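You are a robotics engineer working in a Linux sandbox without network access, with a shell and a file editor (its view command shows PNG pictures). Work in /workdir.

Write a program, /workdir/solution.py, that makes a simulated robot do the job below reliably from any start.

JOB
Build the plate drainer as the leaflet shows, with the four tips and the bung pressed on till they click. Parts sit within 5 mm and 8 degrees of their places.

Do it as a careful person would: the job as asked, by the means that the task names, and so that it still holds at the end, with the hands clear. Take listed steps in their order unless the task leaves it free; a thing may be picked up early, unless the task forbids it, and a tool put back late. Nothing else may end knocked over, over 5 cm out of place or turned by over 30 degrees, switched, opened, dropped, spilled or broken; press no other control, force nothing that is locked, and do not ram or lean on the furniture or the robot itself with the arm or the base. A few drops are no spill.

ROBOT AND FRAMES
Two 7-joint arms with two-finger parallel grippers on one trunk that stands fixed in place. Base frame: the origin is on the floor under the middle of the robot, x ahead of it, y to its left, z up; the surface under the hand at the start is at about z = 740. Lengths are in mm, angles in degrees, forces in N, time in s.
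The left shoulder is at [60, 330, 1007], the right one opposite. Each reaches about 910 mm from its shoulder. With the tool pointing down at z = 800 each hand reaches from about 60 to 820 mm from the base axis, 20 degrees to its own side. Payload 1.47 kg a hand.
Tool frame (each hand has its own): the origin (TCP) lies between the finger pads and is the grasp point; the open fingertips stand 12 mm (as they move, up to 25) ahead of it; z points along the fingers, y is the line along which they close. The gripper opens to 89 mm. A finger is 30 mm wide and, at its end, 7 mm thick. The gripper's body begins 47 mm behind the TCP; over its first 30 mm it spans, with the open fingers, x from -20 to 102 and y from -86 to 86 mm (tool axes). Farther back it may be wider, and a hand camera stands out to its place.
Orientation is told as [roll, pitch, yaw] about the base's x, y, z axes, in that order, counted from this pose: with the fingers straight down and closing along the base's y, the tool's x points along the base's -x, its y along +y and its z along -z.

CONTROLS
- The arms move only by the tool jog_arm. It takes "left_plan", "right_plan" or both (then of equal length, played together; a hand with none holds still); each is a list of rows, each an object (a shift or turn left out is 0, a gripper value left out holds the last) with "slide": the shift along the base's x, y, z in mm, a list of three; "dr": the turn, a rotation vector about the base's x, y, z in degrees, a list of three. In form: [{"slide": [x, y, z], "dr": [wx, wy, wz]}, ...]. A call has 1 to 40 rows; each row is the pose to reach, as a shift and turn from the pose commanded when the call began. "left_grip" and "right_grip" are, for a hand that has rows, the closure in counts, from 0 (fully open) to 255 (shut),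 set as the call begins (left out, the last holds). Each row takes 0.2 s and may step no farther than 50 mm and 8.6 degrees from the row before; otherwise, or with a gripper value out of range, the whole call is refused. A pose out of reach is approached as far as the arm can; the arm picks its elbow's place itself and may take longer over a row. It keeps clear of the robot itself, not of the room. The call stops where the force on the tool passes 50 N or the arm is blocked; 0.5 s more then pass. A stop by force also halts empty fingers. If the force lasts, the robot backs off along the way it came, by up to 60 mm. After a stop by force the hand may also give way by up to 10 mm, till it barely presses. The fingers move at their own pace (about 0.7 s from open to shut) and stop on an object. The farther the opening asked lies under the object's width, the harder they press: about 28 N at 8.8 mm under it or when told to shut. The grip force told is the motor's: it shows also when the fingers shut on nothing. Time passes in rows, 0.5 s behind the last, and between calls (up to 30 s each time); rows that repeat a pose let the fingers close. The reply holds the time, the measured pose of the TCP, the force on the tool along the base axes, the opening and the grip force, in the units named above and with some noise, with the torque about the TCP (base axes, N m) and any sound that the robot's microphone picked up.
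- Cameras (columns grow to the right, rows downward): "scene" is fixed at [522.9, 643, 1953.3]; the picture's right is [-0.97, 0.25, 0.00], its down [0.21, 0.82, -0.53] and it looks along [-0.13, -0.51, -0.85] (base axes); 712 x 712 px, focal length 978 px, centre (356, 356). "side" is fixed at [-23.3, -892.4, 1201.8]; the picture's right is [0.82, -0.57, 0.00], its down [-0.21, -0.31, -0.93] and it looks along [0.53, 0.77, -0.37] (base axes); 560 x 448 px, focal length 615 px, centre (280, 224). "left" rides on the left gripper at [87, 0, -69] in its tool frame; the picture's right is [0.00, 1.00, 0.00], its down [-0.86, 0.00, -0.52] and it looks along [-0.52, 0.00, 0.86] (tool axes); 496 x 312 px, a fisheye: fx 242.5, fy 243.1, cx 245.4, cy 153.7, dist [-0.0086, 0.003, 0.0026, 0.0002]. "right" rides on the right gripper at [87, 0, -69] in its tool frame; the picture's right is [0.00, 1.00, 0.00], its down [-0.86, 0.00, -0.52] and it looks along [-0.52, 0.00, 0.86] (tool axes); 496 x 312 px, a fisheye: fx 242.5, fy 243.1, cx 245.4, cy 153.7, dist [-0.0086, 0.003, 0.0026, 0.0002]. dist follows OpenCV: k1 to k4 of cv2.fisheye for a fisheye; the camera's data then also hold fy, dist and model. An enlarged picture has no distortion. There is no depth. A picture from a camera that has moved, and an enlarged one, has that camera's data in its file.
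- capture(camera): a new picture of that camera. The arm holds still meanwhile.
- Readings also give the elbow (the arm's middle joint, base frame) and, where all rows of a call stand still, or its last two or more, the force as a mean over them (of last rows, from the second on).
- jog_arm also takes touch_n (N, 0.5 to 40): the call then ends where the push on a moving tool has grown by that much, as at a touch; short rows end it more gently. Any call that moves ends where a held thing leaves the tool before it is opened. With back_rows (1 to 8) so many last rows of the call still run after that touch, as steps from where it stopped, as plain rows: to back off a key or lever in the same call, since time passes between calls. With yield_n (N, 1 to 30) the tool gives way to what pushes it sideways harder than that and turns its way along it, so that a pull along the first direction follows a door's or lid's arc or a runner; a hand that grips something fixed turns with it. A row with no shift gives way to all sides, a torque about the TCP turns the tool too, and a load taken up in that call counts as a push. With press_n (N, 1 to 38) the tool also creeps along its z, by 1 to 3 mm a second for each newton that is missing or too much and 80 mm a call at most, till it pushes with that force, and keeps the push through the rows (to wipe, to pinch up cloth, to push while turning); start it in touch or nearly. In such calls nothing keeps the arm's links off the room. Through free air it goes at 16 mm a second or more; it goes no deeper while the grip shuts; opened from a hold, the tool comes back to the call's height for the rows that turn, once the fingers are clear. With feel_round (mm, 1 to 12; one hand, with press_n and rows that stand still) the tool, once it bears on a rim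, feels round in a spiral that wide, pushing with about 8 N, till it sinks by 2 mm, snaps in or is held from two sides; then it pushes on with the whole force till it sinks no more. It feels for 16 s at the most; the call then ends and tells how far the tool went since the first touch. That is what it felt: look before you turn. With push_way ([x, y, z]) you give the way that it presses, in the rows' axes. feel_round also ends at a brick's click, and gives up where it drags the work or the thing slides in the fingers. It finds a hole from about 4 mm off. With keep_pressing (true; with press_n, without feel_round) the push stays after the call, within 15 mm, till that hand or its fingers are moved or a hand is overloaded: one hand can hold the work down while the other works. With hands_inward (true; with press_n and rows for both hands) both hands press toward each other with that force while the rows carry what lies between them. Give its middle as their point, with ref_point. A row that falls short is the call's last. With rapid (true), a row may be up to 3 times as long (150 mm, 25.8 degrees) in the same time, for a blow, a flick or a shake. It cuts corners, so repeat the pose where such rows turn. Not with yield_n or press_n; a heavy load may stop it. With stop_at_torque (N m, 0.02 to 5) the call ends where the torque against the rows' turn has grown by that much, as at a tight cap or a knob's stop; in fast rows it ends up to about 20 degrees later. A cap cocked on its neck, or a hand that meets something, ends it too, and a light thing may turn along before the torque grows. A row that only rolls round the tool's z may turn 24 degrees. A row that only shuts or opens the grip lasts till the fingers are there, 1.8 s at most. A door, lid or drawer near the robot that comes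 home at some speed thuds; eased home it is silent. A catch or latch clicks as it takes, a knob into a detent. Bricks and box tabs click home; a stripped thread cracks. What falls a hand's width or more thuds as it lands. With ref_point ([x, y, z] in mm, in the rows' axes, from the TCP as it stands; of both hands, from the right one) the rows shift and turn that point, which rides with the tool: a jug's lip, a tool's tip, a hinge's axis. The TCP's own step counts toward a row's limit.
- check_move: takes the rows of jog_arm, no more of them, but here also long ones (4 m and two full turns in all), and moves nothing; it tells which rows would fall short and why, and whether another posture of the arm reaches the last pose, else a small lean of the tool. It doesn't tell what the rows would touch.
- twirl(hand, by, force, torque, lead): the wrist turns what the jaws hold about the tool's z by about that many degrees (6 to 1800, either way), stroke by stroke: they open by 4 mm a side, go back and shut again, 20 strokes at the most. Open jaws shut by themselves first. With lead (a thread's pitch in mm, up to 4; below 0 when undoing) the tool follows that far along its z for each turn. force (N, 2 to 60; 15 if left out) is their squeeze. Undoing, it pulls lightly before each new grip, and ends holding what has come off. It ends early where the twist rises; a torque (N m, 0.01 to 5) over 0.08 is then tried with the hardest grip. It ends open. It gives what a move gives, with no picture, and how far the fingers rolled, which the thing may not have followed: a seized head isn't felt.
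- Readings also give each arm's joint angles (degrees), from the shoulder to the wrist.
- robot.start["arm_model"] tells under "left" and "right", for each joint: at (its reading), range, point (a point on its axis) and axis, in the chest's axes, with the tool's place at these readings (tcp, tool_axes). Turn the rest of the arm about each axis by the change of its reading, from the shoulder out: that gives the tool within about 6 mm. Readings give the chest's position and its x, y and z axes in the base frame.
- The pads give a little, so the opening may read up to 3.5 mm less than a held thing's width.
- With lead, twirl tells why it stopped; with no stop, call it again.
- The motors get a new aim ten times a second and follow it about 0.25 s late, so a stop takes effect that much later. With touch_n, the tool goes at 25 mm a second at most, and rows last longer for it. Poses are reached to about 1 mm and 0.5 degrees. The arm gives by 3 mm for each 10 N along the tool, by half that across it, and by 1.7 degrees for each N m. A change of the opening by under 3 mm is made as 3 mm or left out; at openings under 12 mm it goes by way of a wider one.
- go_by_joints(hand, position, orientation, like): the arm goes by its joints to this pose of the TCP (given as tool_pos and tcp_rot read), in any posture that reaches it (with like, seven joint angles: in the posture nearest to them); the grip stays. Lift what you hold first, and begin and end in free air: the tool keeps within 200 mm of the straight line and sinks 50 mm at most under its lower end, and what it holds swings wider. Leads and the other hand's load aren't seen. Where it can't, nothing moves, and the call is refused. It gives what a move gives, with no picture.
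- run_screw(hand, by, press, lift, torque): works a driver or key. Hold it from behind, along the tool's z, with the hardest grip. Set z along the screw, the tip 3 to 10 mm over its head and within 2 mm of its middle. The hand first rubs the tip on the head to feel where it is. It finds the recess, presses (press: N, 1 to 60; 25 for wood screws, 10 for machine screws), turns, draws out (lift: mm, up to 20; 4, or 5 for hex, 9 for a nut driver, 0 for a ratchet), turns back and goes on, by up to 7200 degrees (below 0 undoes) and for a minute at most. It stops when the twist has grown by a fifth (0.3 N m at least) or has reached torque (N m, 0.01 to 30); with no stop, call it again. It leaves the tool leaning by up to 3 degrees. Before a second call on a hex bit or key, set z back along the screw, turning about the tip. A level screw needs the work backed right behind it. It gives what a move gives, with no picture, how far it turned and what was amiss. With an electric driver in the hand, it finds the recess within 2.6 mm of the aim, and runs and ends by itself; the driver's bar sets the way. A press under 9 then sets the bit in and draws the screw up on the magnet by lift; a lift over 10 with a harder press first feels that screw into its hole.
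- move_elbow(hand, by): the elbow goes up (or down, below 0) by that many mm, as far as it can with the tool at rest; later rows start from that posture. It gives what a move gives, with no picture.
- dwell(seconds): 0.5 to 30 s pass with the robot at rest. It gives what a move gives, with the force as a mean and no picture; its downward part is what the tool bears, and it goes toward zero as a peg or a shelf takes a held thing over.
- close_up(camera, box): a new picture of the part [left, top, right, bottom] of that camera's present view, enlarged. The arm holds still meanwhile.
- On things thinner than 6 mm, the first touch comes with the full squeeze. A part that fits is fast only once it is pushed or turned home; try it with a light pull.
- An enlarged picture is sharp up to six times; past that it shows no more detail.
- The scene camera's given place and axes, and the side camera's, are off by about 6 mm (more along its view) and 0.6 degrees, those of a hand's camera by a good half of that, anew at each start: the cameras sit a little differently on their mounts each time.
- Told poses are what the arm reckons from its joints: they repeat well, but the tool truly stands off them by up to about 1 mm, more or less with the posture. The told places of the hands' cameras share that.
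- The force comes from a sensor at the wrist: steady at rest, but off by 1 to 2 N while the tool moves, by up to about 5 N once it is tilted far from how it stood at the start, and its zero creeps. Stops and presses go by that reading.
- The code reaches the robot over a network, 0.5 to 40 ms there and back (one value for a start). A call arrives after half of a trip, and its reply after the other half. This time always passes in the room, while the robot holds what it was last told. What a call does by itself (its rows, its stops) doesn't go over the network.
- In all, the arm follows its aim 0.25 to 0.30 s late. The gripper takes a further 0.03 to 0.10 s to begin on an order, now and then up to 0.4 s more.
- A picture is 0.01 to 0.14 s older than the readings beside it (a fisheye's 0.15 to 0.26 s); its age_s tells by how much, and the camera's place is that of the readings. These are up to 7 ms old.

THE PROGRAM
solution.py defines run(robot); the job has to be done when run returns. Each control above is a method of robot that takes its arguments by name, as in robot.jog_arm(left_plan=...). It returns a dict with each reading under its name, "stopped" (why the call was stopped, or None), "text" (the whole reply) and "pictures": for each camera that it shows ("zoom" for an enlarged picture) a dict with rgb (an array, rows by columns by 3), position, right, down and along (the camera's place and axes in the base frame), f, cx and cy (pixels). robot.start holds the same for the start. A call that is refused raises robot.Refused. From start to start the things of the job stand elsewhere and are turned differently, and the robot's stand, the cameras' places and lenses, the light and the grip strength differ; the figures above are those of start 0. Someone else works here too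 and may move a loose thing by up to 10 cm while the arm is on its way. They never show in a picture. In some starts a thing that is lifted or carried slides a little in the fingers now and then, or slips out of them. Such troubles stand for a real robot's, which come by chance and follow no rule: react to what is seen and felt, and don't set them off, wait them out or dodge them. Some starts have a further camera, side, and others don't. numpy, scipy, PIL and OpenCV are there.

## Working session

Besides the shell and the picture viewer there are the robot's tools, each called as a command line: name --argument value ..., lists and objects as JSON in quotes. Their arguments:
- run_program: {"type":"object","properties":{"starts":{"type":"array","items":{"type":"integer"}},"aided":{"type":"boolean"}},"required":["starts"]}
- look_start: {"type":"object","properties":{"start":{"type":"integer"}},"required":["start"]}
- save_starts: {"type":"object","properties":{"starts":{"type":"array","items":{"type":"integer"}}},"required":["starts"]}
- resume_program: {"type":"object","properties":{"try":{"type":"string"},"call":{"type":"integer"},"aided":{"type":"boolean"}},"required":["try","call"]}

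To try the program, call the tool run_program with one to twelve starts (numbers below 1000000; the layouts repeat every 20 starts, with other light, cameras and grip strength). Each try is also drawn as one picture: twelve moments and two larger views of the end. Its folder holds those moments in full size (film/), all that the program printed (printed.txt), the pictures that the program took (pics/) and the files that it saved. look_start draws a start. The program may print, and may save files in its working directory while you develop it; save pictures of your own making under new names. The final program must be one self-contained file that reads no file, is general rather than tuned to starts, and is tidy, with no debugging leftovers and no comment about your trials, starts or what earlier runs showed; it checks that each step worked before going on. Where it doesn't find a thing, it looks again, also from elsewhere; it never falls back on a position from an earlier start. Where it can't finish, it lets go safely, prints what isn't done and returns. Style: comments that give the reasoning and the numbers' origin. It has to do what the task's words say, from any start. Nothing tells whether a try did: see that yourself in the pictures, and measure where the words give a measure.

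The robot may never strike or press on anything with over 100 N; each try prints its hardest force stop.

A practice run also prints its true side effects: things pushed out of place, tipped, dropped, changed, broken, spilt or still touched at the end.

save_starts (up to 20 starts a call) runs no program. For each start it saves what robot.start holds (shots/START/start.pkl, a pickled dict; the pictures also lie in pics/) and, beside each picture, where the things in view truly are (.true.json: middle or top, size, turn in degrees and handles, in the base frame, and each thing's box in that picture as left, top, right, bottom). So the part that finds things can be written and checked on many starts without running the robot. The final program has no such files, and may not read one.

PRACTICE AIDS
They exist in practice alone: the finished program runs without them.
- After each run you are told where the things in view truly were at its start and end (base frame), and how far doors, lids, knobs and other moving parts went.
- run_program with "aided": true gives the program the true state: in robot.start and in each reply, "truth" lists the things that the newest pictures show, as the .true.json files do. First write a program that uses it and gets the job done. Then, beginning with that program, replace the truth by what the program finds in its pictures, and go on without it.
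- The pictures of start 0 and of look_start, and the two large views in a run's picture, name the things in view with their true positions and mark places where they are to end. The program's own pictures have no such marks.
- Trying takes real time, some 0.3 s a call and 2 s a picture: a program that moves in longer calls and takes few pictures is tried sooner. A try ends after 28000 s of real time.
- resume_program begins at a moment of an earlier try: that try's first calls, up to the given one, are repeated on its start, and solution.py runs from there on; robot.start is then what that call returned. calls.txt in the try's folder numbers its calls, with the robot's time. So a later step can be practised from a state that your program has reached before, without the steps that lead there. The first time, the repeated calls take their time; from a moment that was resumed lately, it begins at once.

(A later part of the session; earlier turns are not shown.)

```bash
cd /workdir; cat src/p1_geom.py src/p1b_kit.py
```

```text
"""Builds the plate drainer in the order of its leaflet.

Lengths are in mm, angles in degrees, forces in N. A pose is a 4 x 4 matrix, in the
robot's base frame unless said otherwise.
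"""
import functools
import itertools
from dataclasses import dataclass, replace

import cv2
import numpy as np
from numpy.linalg import inv, norm
from scipy.ndimage import maximum_filter, maximum_filter1d
from scipy.optimize import least_squares
from scipy.spatial.transform import Rotation

TABLE = 740.0


class Trouble(Exception):
    """A step did not go as it should."""


# ---------------------------------------------------------------- poses

DOWN = np.diag([1.0, -1.0, -1.0, 1.0])  # fingers down, camera on the +x side


def pose(at=(0, 0, 0), turn=(0, 0, 0)):
    """The pose with this place and rotation vector."""
    T = np.eye(4)
    T[:3, :3] = cv2.Rodrigues(np.radians(np.array(turn, float)))[0]
    T[:3, 3] = at
    return T


def flat(x, y, z, yaw=0.0):
    return pose((x, y, z), (0, 0, yaw))


def frame(at, y, z):
    """The pose with this place and these y and z axes."""
    T = pose(at)
    T[:3, :3] = np.c_[np.cross(y, z), y, z]
    return T


def raised(T, by):
    return flat(0, 0, by) @ T


def unit(vectors):
    return vectors / (norm(vectors, axis=-1, keepdims=True) + 1e-9)


def twist(T):
    """The inverse of pose(): place and rotation vector as six numbers."""
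    return np.r_[T[:3, 3], Rotation.from_matrix(T[:3, :3]).as_rotvec(degrees=True)]


def apply(T, points):
    """Points carried by a pose, or by each of many poses."""
    return np.asarray(points, float) @ np.swapaxes(T[..., :3, :3], -1, -2) + (T[..., None, :3, 3] if T.ndim > 2 else T[:3, 3])


def ramp(value, low, high):
    return np.clip((value - low) / (high - low), 0, 1)


def wrap(angle):
    return (angle + 180) % 360 - 180


def yaw_of(T):
    """The turn about the vertical that is left when the tilt is taken out."""
    return np.degrees(np.arctan2(T[..., 1, 0] - T[..., 0, 1], T[..., 0, 0] + T[..., 1, 1]))


def tilt_of(T):
    return np.degrees(np.arccos(np.clip(T[..., 2, 2], -1, 1)))


def tool_pose(at, heading=0.0, lean=0.0):
    """Fingers down with the camera toward `heading`, then the fingertips swung that way by `lean`."""
    return flat(*at, heading) @ DOWN @ pose(turn=(0, lean, 0))


# ---------------------------------------------------------------- shapes

class Shape:
    """Outline points to match in pictures, and solids that hide things and stand in the way.

    A row of `edges` is a point, its tangent and a radius: the outline of a round rod lies
    that far beside its axis. A row of `solids` is a middle, three half sizes and the number of
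    axes in which it is round: 0 for a box, 2 for an upright cylinder, 3 for a ball.
    """

    def __init__(self, spacing=4.0, opaque=True):
        self.spacing, self.opaque = spacing, opaque
        self.edges, self.solids = np.zeros((0, 7)), np.zeros((0, 7))

    def curve(self, points, tangents, radius=0.0):
        for side in (radius, -radius) if radius else (0.0,):
            rows = np.c_[points, np.broadcast_to(tangents, points.shape), np.full(len(points), side)]
            self.edges = np.vstack([self.edges, rows])

    def line(self, a, b, radius=0.0):
        a, along = np.array(a, float), np.subtract(b, a)
        n = max(2, round(norm(along) / self.spacing))
        self.curve(a + (np.arange(n)[:, None] + 0.5) / n * along, along / norm(along), radius)

    def ring(self, x, y, z, radius):
        n = max(12, round(2 * np.pi * radius / min(self.spacing, 2.5)))
        a = (np.arange(n) + 0.5) * 2 * np.pi / n
        self.curve(np.c_[x + radius * np.cos(a), y + radius * np.sin(a), z + 0 * a], np.c_[-np.sin(a), np.cos(a), 0 * a])

    def rect(self, x, y, z, half_x, half_y):
        for s in (1, -1):
            self.line((x - half_x, y + s * half_y, z), (x + half_x, y + s * half_y, z))
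            self.line((x + s * half_x, y - half_y, z), (x + s * half_x, y + half_y, z))

    def solid(self, x, y, half_x, half_y, z0, z1, round_in=0):
        self.solids = np.vstack([self.solids, (x, y, (z0 + z1) / 2, half_x, half_y, (z1 - z0) / 2, round_in)])

    def corners(self, x, y, half_x, half_y, z0, z1):
        for u, v in itertools.product((x - half_x, x + half_x), (y - half_y, y + half_y)):
            self.line((u, v, z0), (u, v, z1))

    def block(self, x, y, half_x, half_y, z0, z1):
        self.rect(x, y, z0, half_x, half_y)
        self.rect(x, y, z1, half_x, half_y)
        self.corners(x, y, half_x, half_y, z0, z1)
        self.solid(x, y, half_x, half_y, z0, z1)

    def walls(self, x, y, half_x, half_y, z0, z1, thickness):
        self.rect(x, y, z1, half_x, half_y)
        self.rect(x, y, z1, half_x - thickness, half_y - thickness)
        for s in (1, -1):
            self.solid(x + s * (half_x - thickness / 2), y, thickness / 2, half_y, z0, z1)
            self.solid(x, y + s * (half_y - thickness / 2), half_x, thickness / 2, z0, z1)

    def rod(self, x, y, radius, z0, z1):
        self.line((x, y, z0), (x, y, z1), radius)
        self.solid(x, y, radius, radius, z0, z1, 2)

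    def outline(self, eye):
        """The outline points as seen from `eye`, in the shape's own frame."""
        return self.edges[:, :3] + self.edges[:, 6:] * unit(np.cross(self.edges[:, 3:6], eye - self.edges[:, :3]))

    def boxes(self):
        """The eight corners of each solid's bounding box."""
        return self.solids[:, None, :3] + self.solids[:, None, 3:6] * list(itertools.product((-1, 1), repeat=3))

    def bounds(self):
        return np.array([self.boxes.min((0, 1)), self.boxes.max((0, 1))])

    @property
    def middle(self):
        return self.bounds.mean(0)

    @property
    def reach(self):
        """How far it extends from each of the three axes through its middle."""
        half = self.bounds[1] - self.middle
        return np.sqrt(half @ half - half ** 2)

    def hides(self, points, eye, grow=-0.15):
        """Which points lie behind a solid; shrunk a little, a solid does not hide its own edges."""
        half, is_round = self.solids[:, 3:6] + grow, np.arange(3) < self.solids[:, 6:]
        start, ray = points[:, None] - self.solids[:, :3], (eye - points)[:, None] + 1e-9
        a, b = (-half - start) / ray, (half - start) / ray
        enter, leave = np.minimum(a, b).max(2), np.maximum(a, b).min(2)
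        start, ray = start * is_round, ray * is_round
        square = (ray ** 2).sum(2) + 1e-9  # for a box the chord comes out endless
        nearest = -(start * ray).sum(2) / square
        chord = np.sqrt(np.maximum(nearest ** 2 + (half[:, 0] ** 2 - (start ** 2).sum(2)) / square, 0))
        return (np.maximum(np.maximum(enter, nearest - chord), 0) < np.minimum(np.minimum(leave, nearest + chord), 1)).any(1)

    def distance(self, points):
        """The least distance from any of the points to any solid."""
        offset, is_round = points[:, None] - self.solids[:, :3], np.arange(3) < self.solids[:, 6:]
        straight = norm(np.maximum(abs(offset) - self.solids[:, 3:6], 0) * ~is_round, axis=2)
        return np.hypot(straight, np.maximum(norm(offset * is_round, axis=2) - self.solids[:, 3], 0)).min()

    def skin(self, step=8.0, which=slice(None)):
        """Points on the faces of the solids' bounding boxes."""
        faces = []
        for solid in np.atleast_2d(self.solids[which]):
            axes = [np.linspace(-1, 1, int(np.ceil(2 * half / step)) + 1) for half in solid[3:6]]
            grid = np.stack(np.meshgrid(*axes), -1).reshape(-1, 3)
            faces.append(solid[:3] + grid[abs(grid).max(1) == 1] * solid[3:6])
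        return np.vstack(faces)


# The kit's sizes were measured in enlarged pictures from several sides. A part's origin is the
# middle of its underside. The base's x runs toward its pocket, its y toward its sockets. Nearly
# all edges have a 1 mm chamfer, so outlines are drawn that much under the true tops.
FLOOR = 7.0
STAND_FLOOR = 4.0
SOCKETS = [(x, 68.0) for x in (-132.3, -68.3, -4.3, 59.7)]
DRAIN = (124.3, 68.0)
POCKET = (116.4, -36.2)
RAIL_SEATS = [(-38.0, 2.0), (-38.0, -82.0)]
RAIL_HOLES = [30.0 * (k - 2.5) for k in range(6)]


def base_shape():
    s = Shape()
    s.walls(0, 0, 160, 106, 0, 16.3, 4.5)
    s.solid(0, 0, 160, 106, 0, FLOOR - 1)
    for (x, y), inner, outer, top in [(at, 5.7, 9.55, 28) for at in SOCKETS] + [(DRAIN, 7.4, 12.9, 17.2)]:
        s.rod(x, y, outer, FLOOR, top)
        s.ring(x, y, top, inner)
        s.ring(x, y, top, outer)
    for (x, y), end in itertools.product(RAIL_SEATS, (-98, 98)):
        s.rod(x + end, y, 3.9, FLOOR, 22)
        s.ring(x + end, y, 22.7, 3.2)
    s.walls(*POCKET, 31.7, 51.7, 0, 18.5, 2.4)
    return s


def rail_shape():
    s = Shape()
    s.block(0, 0, 110.2, 11, 0, 21.3)
    for (x, radius), z in itertools.product([(x, 3.0) for x in RAIL_HOLES] + [(-98, 4.5), (98, 4.5)], (0, 21.3)):
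        s.ring(x, 0, z, radius)
    return s


def hoop_shape():
    s = Shape(3.0)
    a = (np.arange(40) + 0.5) * np.pi / 40
    arc = np.c_[42 * np.cos(a), 0 * a, 62.6 + 42 * np.sin(a)]
    s.curve(arc, np.c_[-np.sin(a), 0 * a, np.cos(a)], 2.4)
    for x, _, z in arc:
        s.solid(x, 0, 2.4, 2.4, z - 2.4, z + 2.4, 3)
    for x in (-42, 42):
        s.rod(x, 0, 2.4, 0, 62.6)
        s.ring(x, 0, 0.3, 2.4)
    return s


def bung_shape():
    s = Shape(1.5)
    s.rod(0, 0, 7.6, 1, 9.5)
    s.rod(0, 0, 12, 9.5, 21)
    for z, radius in ((1, 7.6), (9.5, 12), (21, 12)):
        s.ring(0, 0, z, radius)
    return s


def prong_shape():
    s = Shape(2.5)
    s.rod(0, 0, 5, 0.8, 103.3)
    s.rod(0, 0, 3.45, 103.3, 113)
    for z, radius in ((0.8, 5), (103.3, 5), (113, 3.45)):
        s.ring(0, 0, z, radius)
    return s


def tip_shape():
    s = Shape(1.5)
    s.rod(0, 0, 8.2, 0.5, 15.3)
    s.solid(0, 0, 4.2, 4.2, 15.3, 18.5, 2)
    for z, radius in ((0.5, 8.2), (15.3, 8.2), (18.5, 4.2)):
        s.ring(0, 0, z, radius)
    return s


def holder_shape():
    s = Shape()
    s.walls(0, 0, 47.9, 27.9, 0, 87.3, 2.7)
    s.solid(0, 0, 47.9, 27.9, 0, 3)
    s.rect(0, 0, 0, 47.9, 27.9)
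    s.corners(0, 0, 47.9, 27.9, 0, 87.3)
    return s


def divider_shape():
    s = Shape(2.0)
    s.block(0, 0, 24, 1.95, 0, 101.4)
    return s


def stand_shape(half_x, half_y, top, part=None, slots=()):
    """A wooden stand; with `part`, the outlines of those that it holds are added."""
    s = Shape()
    s.block(0, 0, half_x, half_y, 0, top)
    for x, y in slots if part else ():
        s.edges = np.vstack([s.edges, part.edges[::2] + (x, y, STAND_FLOOR, 0, 0, 0, 0)])
    return s


def leaflet_shape():
    """An A3 card that leans back by 30 degrees from its lower edge, with its prop behind it."""
    s = Shape(8.0, opaque=False)
    s.line((0, -214, 1), (0, 214, 1))
    for y in (-214, 214):
        s.line((0, y, 1), (150, y, 260))
        s.line((1, y, 1), (40, y, 1))
    for x in np.arange(0, 150, 7.5):
        s.solid((x + 180) / 2, 0, (180 - x) / 2, 214, 0, 1.73 * x + 8)
    return s


def fingertip(opening):
    """How far the fingertips stand ahead of the TCP: the linkage swings them back as it opens."""
    return np.interp(opening, (0, 16, 36.8, 58, 72, 88.8), (25.0, 25.7, 25.05, 21.9, 18.4, 12.76))


def gripper_shape(opening):
    """The hand in its tool frame: edges of the fingers that its camera sees, and all its bulk."""
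    s = Shape(1.5)
    tip, pad = fingertip(opening), opening / 2 + np.interp(opening, (36.8, 88.8), (0.26, 0.53))
    for side in (1, -1):
        s.line((-10, side * pad, tip - 0.65), (10, side * pad, tip - 0.65))
        s.line((-15.45, side * pad, tip - 30), (-15.45, side * pad, tip - 6))
        s.line((15.45, side * (pad + 7.03), tip - 12), (15.45, side * (pad + 7.03), tip - 5))
        s.line((14.35, side * (pad + 2.6), tip - 0.68), (14.35, side * (pad + 6.2), tip - 0.68))
        s.line((7.26, side * (pad + 14.1), tip - 26), (7.26, side * (pad + 14.1), tip - 12.5))
        s.solid(0, side * (pad + 3.5), 15.5, 3.5, tip - 36, tip)
        s.solid(0, side * (pad + 7), 8, 7.2, tip - 50, tip - 11)
        s.solid(0, side * (pad + 12), 18, 12, tip - 50, tip - 33)
        s.solid(0, side * (pad + 21), 18, 21, -75, tip - 45)
    s.solid(0, 0, 24, 50, -90, -47)
    s.solid(0, 0, 40, 50, -200, -90)
    s.solid(-48, 0, 18, 22, -135, -78)
    return s


@functools.cache
def hand_shape(opening):
    """The gripper with the camera and its strut."""
    s = gripper_shape(opening)
    s.solid(93, 0, 21, 18, -105, -52)
    s.solid(58, 0, 18, 10, -150, -95)
    return s


@functools.cache
def hand_bulk(opening):
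    """Points on the hand's surface, finer on the fingers, and on the ring within which the wrist may lie."""
    s, wrist = hand_shape(opening), Shape()
    for z, radius in ((-189, 76), (-206, 117), (-247, 134), (-288, 117)):
        wrist.ring(0, 0, z, radius)
    return np.vstack([s.skin(), s.skin(3.0, [0, 1, 4, 5]), wrist.edges[::6, :3]])


# ---------------------------------------------------------------- the kit

@dataclass
class Look:
    """How to search for a thing that stands on the table: by its top edges at `height` (with this
    share of the score) and its colour. `merit` lies between what it and its best look-alike score."""
    shape: Shape
    height: float
    colour: str
    edge_share: float
    merit: float
    yaws: range = range(1)


@dataclass(eq=False)
class Grasp:
    """The tool's pose in the part's frame, and the way by which it comes and leaves."""
    tool: np.ndarray
    width: float
    opening: float  # before shutting and after letting go
    cost: float = 0.0
    back: tuple = (0, 0, 1)

    def turned(self, turn):
        return replace(self, tool=turn @ self.tool, back=turn[:3, :3] @ self.back)

    def backed(self, by):
        return pose(by * np.array(self.back)) @ self.tool


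@dataclass(eq=False)
class Kind:
    name: str
    shape: Shape
    look: Look = None
    colour: str = None
    turns: int = 2  # so many turns about z leave it the same; 24 stands for round
    reversible: bool = False  # the same upside down
    twins: tuple = ()  # turns about its middle that only a close look tells apart
    grasps: tuple = ()  # to put it in with
    pinches: tuple = ()  # (point, closing axis, width): to pick it up with, however it lies
    presses: tuple = ()  # forces to try, one after the other, till it clicks

    def about_middle(self, turn):
        return pose(self.shape.middle, turn) @ pose(-self.shape.middle)

    def symmetries(self):
        flips = [np.eye(4), self.about_middle((180, 0, 0))][:1 + self.reversible]
        return np.array([flat(0, 0, 0, 360 * k / self.turns) @ flip for k in range(self.turns) for flip in flips])


def grasps(width, slack, height, leans, places=((0, 0),), cost=0.0):
    """Grasps with the fingertips at `height`, at (x, heading) on the part. Leaning adds up to 120 mm of reach."""
    found = []
    for (x, heading), lean in itertools.product(places, leans):
        z = max(height, 2.5 + 15.5 * abs(np.sin(np.radians(lean))))  # a leaning finger's corner hangs lower
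        tool = tool_pose((x, 0, z), heading, lean) @ pose((0, 0, -fingertip(width)))
        found.append(Grasp(tool, width, width + slack, cost + (lean / 15) ** 2 + (lean < 0) + abs(x) / 25))
    return found


X, Y, Z = np.eye(3)


def round_pinches(point, along, width):
    return [(point, pose(turn=angle * along)[:3, :3] @ Y, width) for angle in range(0, 180, 15)]


def hoop_pinches():
    """On the legs and the lower part of the bow, which leaves the top to the other hand."""
    found = []
    for side in (1, -1):
        found += [pinch for z in (16, 32, 48) for pinch in round_pinches((42 * side, 0, z), Z, 4.8)]
        found += round_pinches((40.6 * side, 0, 73.5), unit(np.array([-0.26 * side, 0, 0.97])), 6)
    return found


def holder_pinches():
    outside = [((x, 0, z), Y, 56) for x in (-38, -20, 0, 20, 38) for z in (10, 25, 45, 78)]
    return outside + [((x, y, z), X, 3) for x in (-46.5, 46.5) for y in (-10, 0, 10) for z in (80, 86)]


def standing(name, shape, *look, **more):
    look = Look(shape, *look)
    return Kind(name, shape, look, look.colour, **more)


ANY_SIDE = [(0, 180, 0)] + [90 * np.array([np.cos(a), np.sin(a), 0]) for a in np.radians(range(0, 360, 30))]

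LEAFLET = standing('leaflet', leaflet_shape(), 1, 'grey', 0.3, 1.15, range(-40, 41, 2))
BASE = standing('base', base_shape(), 16.3, 'grey', 0.7, 1.35, range(0, 360, 3))
RAIL = standing('rail', rail_shape(), 21.3, 'wood', 0.5, 1.35, range(0, 180, 2), reversible=True, twins=[(90, 0, 0)],
                grasps=grasps(22, 12, 13, (0,), [(x, 0) for x in (0, -30, 30)]),
                pinches=[((x, 0, 10.7), axis, 22) for x in (-70, -45, -20, 20, 45, 70) for axis in (Y, Z)])
HOOP = Kind('hoop', hoop_shape(), grasps=grasps(4.8, 11, 95, (0,)) + grasps(4.8, 11, 95, (12,), cost=2), pinches=hoop_pinches())
BUNG = standing('bung', bung_shape(), 21, 'dark', 0.3, 1.15, turns=24, twins=ANY_SIDE, presses=(24, 30, 36),
                grasps=grasps(24, 13, 12, (0, 15, -15)),
                pinches=round_pinches((0, 0, 4), Z, 15.2) + round_pinches((0, 0, 15), Z, 24) + [((0, 0, 10.5), Z, 21.5)])
PRONG = Kind('prong', prong_shape(), colour='wood', turns=24, twins=[(180, 0, 0)], grasps=grasps(10, 13, 80, (0, 12, 24, 34)),
             pinches=[pinch for z in (12, 30, 48, 70, 92) for pinch in round_pinches((0, 0, z), Z, 10)])
TIP = standing('tip', tip_shape(), 15.3, 'teal', 0.1, 0.9, turns=24, twins=ANY_SIDE, presses=(15, 21, 28),
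               grasps=grasps(16.8, 12, 4, (0, 12, 24, 32, -15)) + grasps(16.8, 12, 9, (0, 12, 24), cost=3),
               pinches=round_pinches((0, 0, 3), Z, 16.8) + round_pinches((0, 0, 8), Z, 16.8) + [((0, 0, 9), Z, 18.5)])
HOLDER = standing('holder', holder_shape(), 87.3, 'teal', 0.6, 1.2, range(0, 180, 4), twins=[(0, a, 0) for a in (90, 180, 270)],
                  grasps=grasps(56, 12, 70, (0, 15, 30), [(x, 0) for x in (0, -25, 25)])
                  + grasps(3, 14, 70, (0, 15, 30), [(-46.5, 90), (46.5, 90)], cost=1.0), pinches=holder_pinches())
DIVIDER = Kind('divider', divider_shape(), colour='grey', reversible=True, grasps=grasps(4, 12, 88, (0, 15, 28)),
               pinches=[((0, 0, z), X, 48) for z in (15, 33, 50, 68, 86)]
               + [((x, 0, z), Y, 4) for x in (-16, 16) for z in (10, 35, 66, 91)])


def stand(part, size, slots, *look):
    """A stand's kind, the kind of its parts and their places. It is searched for with the parts in it."""
    look = Look(stand_shape(*size, part.shape, slots), *look, range(0, 180, 3))
    return Kind(part.name + ' stand', stand_shape(*size), look, 'wood'), part, slots


STANDS = [stand(HOOP, (56, 100, 27), [(0, 34 * (k - 2.5)) for k in range(6)], 27, 'wood', 0.5, 1.2),
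          stand(PRONG, (20, 90, 24.7), [(0, 44 * (k - 1.5)) for k in range(4)], 24.7, 'wood', 0.6, 1.2),
          stand(DIVIDER, (32, 30, 22.4), [(0, -18), (0, 18)], 105, 'grey', 0.75, 1.1)]
```

```bash
cd /workdir; cat src/p2_view.py src/p2b_search.py
```

```text
# ---------------------------------------------------------------- pictures

class View:
    """One picture of a hand camera, with the hand as it stood."""

    def __init__(self, hand, picture):
        self.hand, self.tool, self.gripper = hand, hand.pose, gripper_shape(hand.opening)
        self.rgb, self.dist = picture['rgb'], picture.get('dist')
        self.focal = np.array([picture['f'], picture.get('fy', picture['f'])])
        self.centre = np.array([picture['cx'], picture['cy']]) - 0.5  # told with pixel middles at 0.5
        self.size = np.array(self.rgb.shape[1::-1])
        self.slopes = None

    @property
    def camera(self):
        return self.tool @ self.hand.mount

    def project(self, points):
        q = apply(inv(self.camera), points)
        if self.dist is None:
            return self.centre + self.focal * q[..., :2] / np.maximum(q[..., 2:], 1)
        r = norm(q[..., :2], axis=-1, keepdims=True) + 1e-9
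        angle = np.arctan2(r, q[..., 2:])
        return self.centre + self.focal * q[..., :2] / r * angle * np.polyval([*self.dist[::-1], 1], angle ** 2)

    def inside(self, pixels):
        """The fisheye's picture is black beyond a circle as wide as the frame."""
        framed = ((pixels > 3) & (pixels < self.size - 4)).all(-1)
        return framed if self.dist is None else framed & (norm(pixels - self.centre, axis=-1) < 0.49 * self.size[0])

    def all_pixels(self):
        return np.dstack(np.meshgrid(*map(np.arange, self.size)))

    def rays(self):
        """The direction of each pixel of a wide picture; the fisheye's angle grows almost evenly."""
        offset = (self.all_pixels() - self.centre) / self.focal
        angle = norm(offset, axis=2, keepdims=True)
        return np.dstack([unit(offset) * np.sin(angle), np.cos(angle)]) @ self.camera[:3, :3].T

    def clear_of(self, bodies):
        """The pixels that show neither the hand nor the hull of any of these sets of points."""
        clear = self.inside(self.all_pixels()).astype(np.uint8)
        for points in [apply(self.tool, self.gripper.skin(which=k)) for k in range(9)] + bodies:
            cv2.fillConvexPoly(clear, cv2.convexHull(self.project(points).astype(np.int32)), 0)
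        return cv2.erode(clear, None)

    def behind_fingers(self, points):
        back = inv(self.tool)
        return self.gripper.hides(apply(back, points), self.hand.mount[:3, 3], grow=0.8)

    def profiles(self, pixels, normals, offsets):
        """Along each normal: how steep the picture is, and how much that looks like this edge (up to 1)."""
        if self.slopes is None:
            self.slopes = slopes_of(self.rgb)
        dx, dy, noise = self.slopes
        tangents = normals[:, ::-1] * (-1, 1)
        gx = gy = 0
        for beside in (-1.5, 0, 1.5):
            at = ((pixels + beside * tangents)[:, None] + offsets[:, None] * normals[:, None]).astype(np.float32)
            gx, gy = gx + cv2.remap(dx, at, None, cv2.INTER_LINEAR) / 3, gy + cv2.remap(dy, at, None, cv2.INTER_LINEAR) / 3
        nx, ny = normals[:, 0, None, None], normals[:, 1, None, None]
        across, along = ((gx * nx + gy * ny) ** 2).sum(2), ((gy * nx - gx * ny) ** 2).sum(2)
        return np.sqrt(across), np.maximum(across - 2 * along, 0) / (across + along + noise ** 2)


def slopes_of(rgb):
    """Gradients of brightness and two colour differences, and the size that mere grain gives them."""
    mix = np.float32([[1 / 3, 1 / 3, 1 / 3], [0.7, 0, -0.7], [-0.5, 1, -0.5]])
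    smooth = cv2.GaussianBlur(cv2.transform(rgb.astype(np.float32), mix), (0, 0), 0.7)
    dx, dy = (cv2.Sobel(smooth, cv2.CV_32F, k, 1 - k, scale=1 / 8) for k in (1, 0))
    return dx, dy, 0.5 + 1.5 * np.median(np.sqrt((dx ** 2 + dy ** 2).sum(2))[::3, ::3])


class Outline:
    """What one view should show of a shape: pixels, normals, and how a change of pose shifts them."""

    def __init__(self, view, shape, T, axes, others):
        eye = view.camera[:3, 3]
        own_eye = apply(inv(T), eye)
        own = shape.outline(own_eye)
        points = apply(T, own)
        pixels = view.project(points)
        keep = np.flatnonzero(view.inside(pixels))
        if shape is not view.gripper:
            keep = keep[~view.behind_fingers(points[keep])]
            for other, where in [(shape, T), *others]:
                if other.opaque:
                    back = inv(where)
                    keep = keep[~other.hides(apply(back, points[keep]), apply(back, eye))]
        points, pixels = points[keep], pixels[keep]
        slope = np.stack([view.project(points + 0.1 * axis) - pixels for axis in np.eye(3)], 2) / 0.1
        tangents = np.einsum('nij,nj->ni', slope, shape.edges[keep, 3:6] @ T[:3, :3].T)
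        normals = unit(tangents[:, ::-1] * (-1, 1))
        push = np.einsum('ni,nij->nj', normals, slope)
        scale = norm(push, axis=1)
        keep = norm(tangents, axis=1) > 0.2 * scale  # an edge seen end on has no direction
        moment = np.radians(np.cross(points - axes[:3, 3], push))
        self.view, self.pixels, self.normals, self.scale = view, pixels[keep], normals[keep], scale[keep]
        self.shifts = np.c_[push @ axes[:3, :3], moment @ axes[:3, :3]][keep]

    def nearest_edges(self, reach):
        """Pixels from each point to the best edge within `reach` mm of it, and how clear that edge is."""
        limit = np.maximum(reach * self.scale, 1.5)[:, None]
        offsets = np.arange(-np.ceil(limit.max()) - 1, np.ceil(limit.max()) + 1.1, 0.5)
        steep, likeness = self.view.profiles(self.pixels, self.normals, offsets)
        a, b, c, offsets = steep[:, :-2], steep[:, 1:-1], steep[:, 2:], offsets[1:-1]
        likeness = likeness[:, 1:-1] * ((b >= a) & (b > c) & (abs(offsets) < 1.4 * limit))
        best = np.arange(len(b)), (likeness * np.sqrt(b) * np.exp(-(offsets / limit) ** 2)).argmax(1)
        between = 0.25 * (a - c)[best] / np.minimum((a - 2 * b + c)[best], -1e-6)
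        return offsets[best[1]] + np.clip(between, -0.25, 0.25), likeness[best]


class Fit:
    """The pose near `T` at which a shape matches the views best.

    `play` is how far it may be off (one standard deviation): shifts along and turns about `axes`.
    `support` is the share of the expected outline that is really there, and `information` the
    inverse covariance that the pictures alone give.
    """

    def __init__(self, shape, T, views, play, axes=None, others=()):
        self.axes = T @ pose(shape.edges[:, :3].mean(0)) if axes is None else axes
        self.shape, self.first, self.views, self.others = shape, T, views, others
        self.play, self.change = np.maximum(play, 1e-3), np.zeros(6)
        self.support, self.seen, self.information = 0.0, 0, np.zeros((6, 6))
        self.sample()
        for reach in (1.6, 1.1, 0.8, 0.7):
            self.refine(reach)

    @property
    def pose(self):
        return self.axes @ pose(self.change[:3], self.change[3:]) @ inv(self.axes) @ self.first

    def outlines(self):
        T, axes = self.pose, self.axes @ pose(self.change[:3])
        found = [Outline(view, self.shape, T, axes, self.others) for view in self.views]
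        return [outline for outline in found if len(outline.pixels) > 3]

    def sample(self):
        """Try poses all over the play, so that refining does not settle on a neighbouring edge."""
        tables = []
        for o in self.outlines():
            span = int(min(3 * norm(o.shifts * self.play, axis=1).max(), 150)) + 3
            few = slice(None, None, 1 + len(o.pixels) // 400)
            likeness = o.view.profiles(o.pixels[few], o.normals[few], np.arange(-span, span + 1.0))[1]
            tables.append((likeness, o.shifts[few], span, np.median(o.scale)))
        random = np.random.default_rng(0)
        for spread, blur in ((1.2, 0.8), (0.5, 0.5), (0.2, 0.3)) if tables else ():
            tries = np.vstack([self.change, self.change + spread * self.play * random.normal(size=(2500, 6))])
            score = []
            for likeness, shifts, span, scale in tables:
                smooth = cv2.GaussianBlur(likeness, (0, 1), max(blur * scale, 0.7))
                columns = np.clip(np.rint(tries @ shifts.T).astype(int) + span, 0, 2 * span)
                score.append(smooth[np.arange(len(shifts)), columns])
            self.change = tries[(np.hstack(score).mean(1) - 0.003 * ((tries / self.play) ** 2).sum(1)).argmax()]

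    def refine(self, reach):
        outlines = self.outlines()
        if not outlines:
            return
        offset, clear = map(np.concatenate, zip(*(o.nearest_edges(reach) for o in outlines)))
        shifts, scale = np.vstack([o.shifts for o in outlines]), np.concatenate([o.scale for o in outlines])
        # Neighbouring points share their errors (chamfers, blur), so each counts as good to 0.6 mm only.
        trust = clear / (1 + (0.6 * scale) ** 2)
        step = np.zeros(6)
        for _ in range(6):
            miss = (offset - shifts @ step) / np.maximum(0.35 * reach * scale, 0.5)
            weighted = shifts.T * trust / (1 + miss ** 2)
            self.information = weighted @ shifts
            step = np.linalg.solve(self.information + np.diag(self.play ** -2.0),
                                   weighted @ offset - self.change / self.play ** 2)
        self.change = self.change + step
        self.seen, self.support = len(clear), np.mean(clear / (1 + (miss / 2.5) ** 4))


def shift_over_hole(view, shape, T, hole):
    """How far a part at `T` truly is from there, judged by how much of a rail's dark hole it covers.

    Chrome mirrors whatever is behind it, so a hoop's leg has a clear outline only against a hole.
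    Returns the level shift, or None where the leg's end is not in front of the hole.
    """
    step, eye = 0.15, view.camera[:3, 3]
    across = np.arange(-45, 46) * step
    offsets = np.dstack([*np.meshgrid(across, across), np.zeros((91, 91))])
    radius = norm(offsets, axis=2)
    light = cv2.remap(np.float32(view.rgb).mean(2), np.float32(view.project(hole + offsets)), None, cv2.INTER_LINEAR)
    bright = (2 * ramp(light / np.median(light[radius > 4.5]), 0.4, 0.75) - 1) * (radius < 2.6)
    covered = shape.hides(apply(inv(T), hole + offsets.reshape(-1, 3)), apply(inv(T), eye), grow=0)
    score = cv2.matchTemplate(np.float32(2 * covered - 1).reshape(91, 91), np.float32(bright[27:-27, 27:-27]), cv2.TM_CCORR)
    row, column = np.unravel_index(score.argmax(), score.shape)
    if score.max() < 0.75 * (radius < 2.6).sum() or abs(bright.sum()) > 0.85 * (radius < 2.6).sum():
        return None
    return step * np.array([27 - column, 27 - row, 0])


# ---------------------------------------------------------------- searching the table

CELL = 2.5  # about one pixel of a wide picture at the table's far corners
GRID = np.stack(np.meshgrid(np.arange(110, 950, CELL), np.arange(-640, 660, CELL)), -1)


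def cells_of(points):
    return np.clip(np.rint((points[..., :2] - GRID[0, 0]) / CELL), 0, np.array(GRID.shape[1::-1]) - 1).astype(np.int32)


def read(layer, points):
    cells = cells_of(points)
    return layer[cells[..., 1], cells[..., 0]]


def paint(layer, points, value):
    return cv2.fillConvexPoly(layer, cv2.convexHull(cells_of(points).reshape(-1, 2)), value)


def widened(layer, by):
    return cv2.dilate(layer, cv2.getStructuringElement(cv2.MORPH_ELLIPSE, (2 * round(by / CELL) + 1,) * 2))


def colour_shares(rgb, grey):
    """How much each pixel, taken relative to the base's grey, is of each colour (0 to 1).

    The limits lie between what the kit and the table show under all lights: the table has the
    stands' hue at half their brightness, and the blue bench is a paler teal than the tips.
    """
    rgb = (rgb + np.float32(4)) / np.float32(grey)
    red, blue, light = np.log(rgb[..., 0] / rgb[..., 1]), np.log(rgb[..., 2] / rgb[..., 1]), rgb.mean(2)
    neutral = ramp(abs(red) + abs(blue), 0.42, 0.22)
    return {'teal': ramp(red, -0.2, -0.45) * ramp(abs(blue), 0.35, 0.2),
            'wood': ramp(red - blue, 0.25, 0.4) * ramp(light, 0.55, 0.8),
            'table': ramp(red - blue, 0.15, 0.3) * ramp(red - blue, 0.95, 0.75) * ramp(light, 0.85, 0.65),
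            'grey': neutral * ramp(red, -0.2, -0.1) * ramp(light, 0.35, 0.55),
            'dark': neutral * ramp(light, 0.55, 0.35)}


def overhead(views, look, others):
    """The level plane at a thing's height, drawn from all views.

    Its layers are the edges' direction (doubled angle, two layers), the thing's colour and the table's.
    """
    points = np.dstack([GRID, np.full(GRID.shape[:2], TABLE + look.height)])
    tall = [apply(T, shape.edges[:, :3]) for shape, T in others]
    tall = [outline for outline in tall if outline[:, 2].max() > TABLE + look.height + 40]
    total, weights = 0, 0
    for view in views:
        pixels, ray = view.project(points).astype(np.float32), view.camera[:3, 3] - points
        weight = (ray[..., 2] / norm(ray, axis=2)) ** 3  # steep looks count most
        weight *= cv2.remap(view.clear_of(tall), pixels, None, cv2.INTER_NEAREST)
        rgb = cv2.remap(view.rgb, pixels, None, cv2.INTER_LINEAR, borderMode=cv2.BORDER_REPLICATE)
        dx, dy, _ = slopes_of(rgb)
        energy, colours = (dx ** 2 + dy ** 2).sum(2) + 9, colour_shares(rgb, view.hand.grey)
        layers = [(dx ** 2 - dy ** 2).sum(2) / energy, (2 * dx * dy).sum(2) / energy, colours[look.colour], colours['table']]
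        total, weights = total + np.dstack(layers) * weight[..., None], weights + weight
    return np.float32(total / (weights[..., None] + 0.02))


def stencil(look, yaw):
    """What `overhead` shows of a thing: its level top edges, its colour inside them and the table round about."""
    edges = look.shape.edges[(abs(look.shape.edges[:, 2] - look.height) < 3) & (abs(look.shape.edges[:, 5]) < 0.1)]
    radius = norm(edges[:, :2], axis=1).max()
    half, turn = int(radius / CELL) + 8, flat(0, 0, 0, yaw)
    cells = np.rint(apply(turn, edges[:, :3])[:, :2] / CELL + half).astype(np.int32)
    tangents = apply(turn, edges[:, 3:6])
    layers = np.zeros((2 * half + 1, 2 * half + 1, 4), np.float32)
    angle = 2 * np.arctan2(tangents[:, 0], -tangents[:, 1])
    for k, part in enumerate((np.cos(angle), np.sin(angle))):
        np.add.at(layers[..., k], (cells[:, 1], cells[:, 0]), look.edge_share * part / len(edges))
    inner = cv2.fillConvexPoly(np.zeros(layers.shape[:2], np.uint8), cv2.convexHull(cells), 1)
    away = cv2.distanceTransform(1 - inner, cv2.DIST_L2, 5)
    around = (away > 3) & (away < 7)
    alone = 2.0 if radius < 20 else 0.7  # else the corner of a big thing passes for a small one
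    layers[..., 2] = (1 - look.edge_share) * (inner / inner.sum() - alone * around / around.sum())
    layers[..., 3] = 0.25 * around / around.sum()
    return cv2.GaussianBlur(layers, (0, 0), 0.6), half


def search(look, views, count, others):
    """The `count` best (merit, fit) for a thing resting on the table, away from the other (shape, pose)."""
    layers = overhead(views, look, others)
    best, best_yaw = np.zeros(GRID.shape[:2], np.float32), np.zeros(GRID.shape[:2])
    for yaw in look.yaws:
        pattern, half = stencil(look, yaw)
        score = cv2.matchTemplate(cv2.copyMakeBorder(layers, *[half] * 4, cv2.BORDER_CONSTANT), pattern, cv2.TM_CCORR)
        best_yaw[score > best] = yaw
        best = np.maximum(best, score)
    for shape, T in others:
        paint(best, apply(T, shape.edges[:, :3]), 0)
    found = []
    for _ in range(count + 5):
        cell = np.unravel_index(best.argmax(), best.shape)
        play = (2, 2, 0.5, 0, 0, 1.5 * (len(look.yaws) > 1))
        fit = Fit(look.shape, flat(*GRID[cell], TABLE, best_yaw[cell]), views, play, others=others)
        found.append((best[cell] + fit.support, fit))
        best[norm(GRID - GRID[cell], axis=2) < (18 if len(look.yaws) == 1 else 32)] = 0
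    chosen = []
    for merit, fit in sorted(found, key=lambda entry: -entry[0]):
        middle = apply(fit.pose, [look.shape.solids[0, :3]])
        if all(look.shape.distance(apply(inv(other.pose), middle)) > 8 for _, other in chosen):
            chosen.append((merit, fit))
    return chosen[:count]


def calibrate(hand, base, sights, finger_views):
    """Correct the camera's mount from looks at the base from several sides and at the fingers.

    Returns the base's pose and whether all looks agree.
    """
    # Each look tells its shape's pose in the camera's frame. The arm truly stands off its told pose
    # by some 0.4 mm and 0.06 degrees from posture to posture; the fingers ride with the camera.
    looks = [(Fit(BASE.shape, base, views, (4, 4, 4, 0.6, 0.6, 1)), (0.4,) * 3 + (0.06,) * 3) for views in sights]
    looks += [(Fit(views[0].gripper, views[0].tool, views, (1, 1, 1, 0.3, 0.3, 0.3)), (0.1,) * 6) for views in finger_views]
    told, seen = hand.mount, []
    for fit, slack in looks:
        covariance = inv(fit.information + 1e-4 * np.eye(6)) + np.diag(np.square(slack))
        seen.append((fit, fit.pose, np.linalg.cholesky(inv(covariance)).T))

    def misfits(x):
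        mount, out = told @ pose(x[:3], x[3:6]), []
        for fit, T, whiten in seen:
            tool = fit.views[0].tool
            expected = base @ pose(x[6:9], x[9:]) if fit.shape is BASE.shape else tool
            out.append(whiten @ twist(inv(fit.axes) @ tool @ told @ inv(tool @ mount) @ expected @ inv(T) @ fit.axes))
        return np.r_[np.concatenate(out), x / (6, 6, 6, 0.7, 0.7, 0.7, 10, 10, 2, 0.1, 0.1, 3)]

    result = least_squares(misfits, np.zeros(12), loss='soft_l1', f_scale=2)
    hand.mount = told @ pose(result.x[:3], result.x[3:6])
    return base @ pose(result.x[6:9], result.x[9:]), abs(result.fun).max() < 6 and min(fit.support for fit, _ in looks) > 0.6
```

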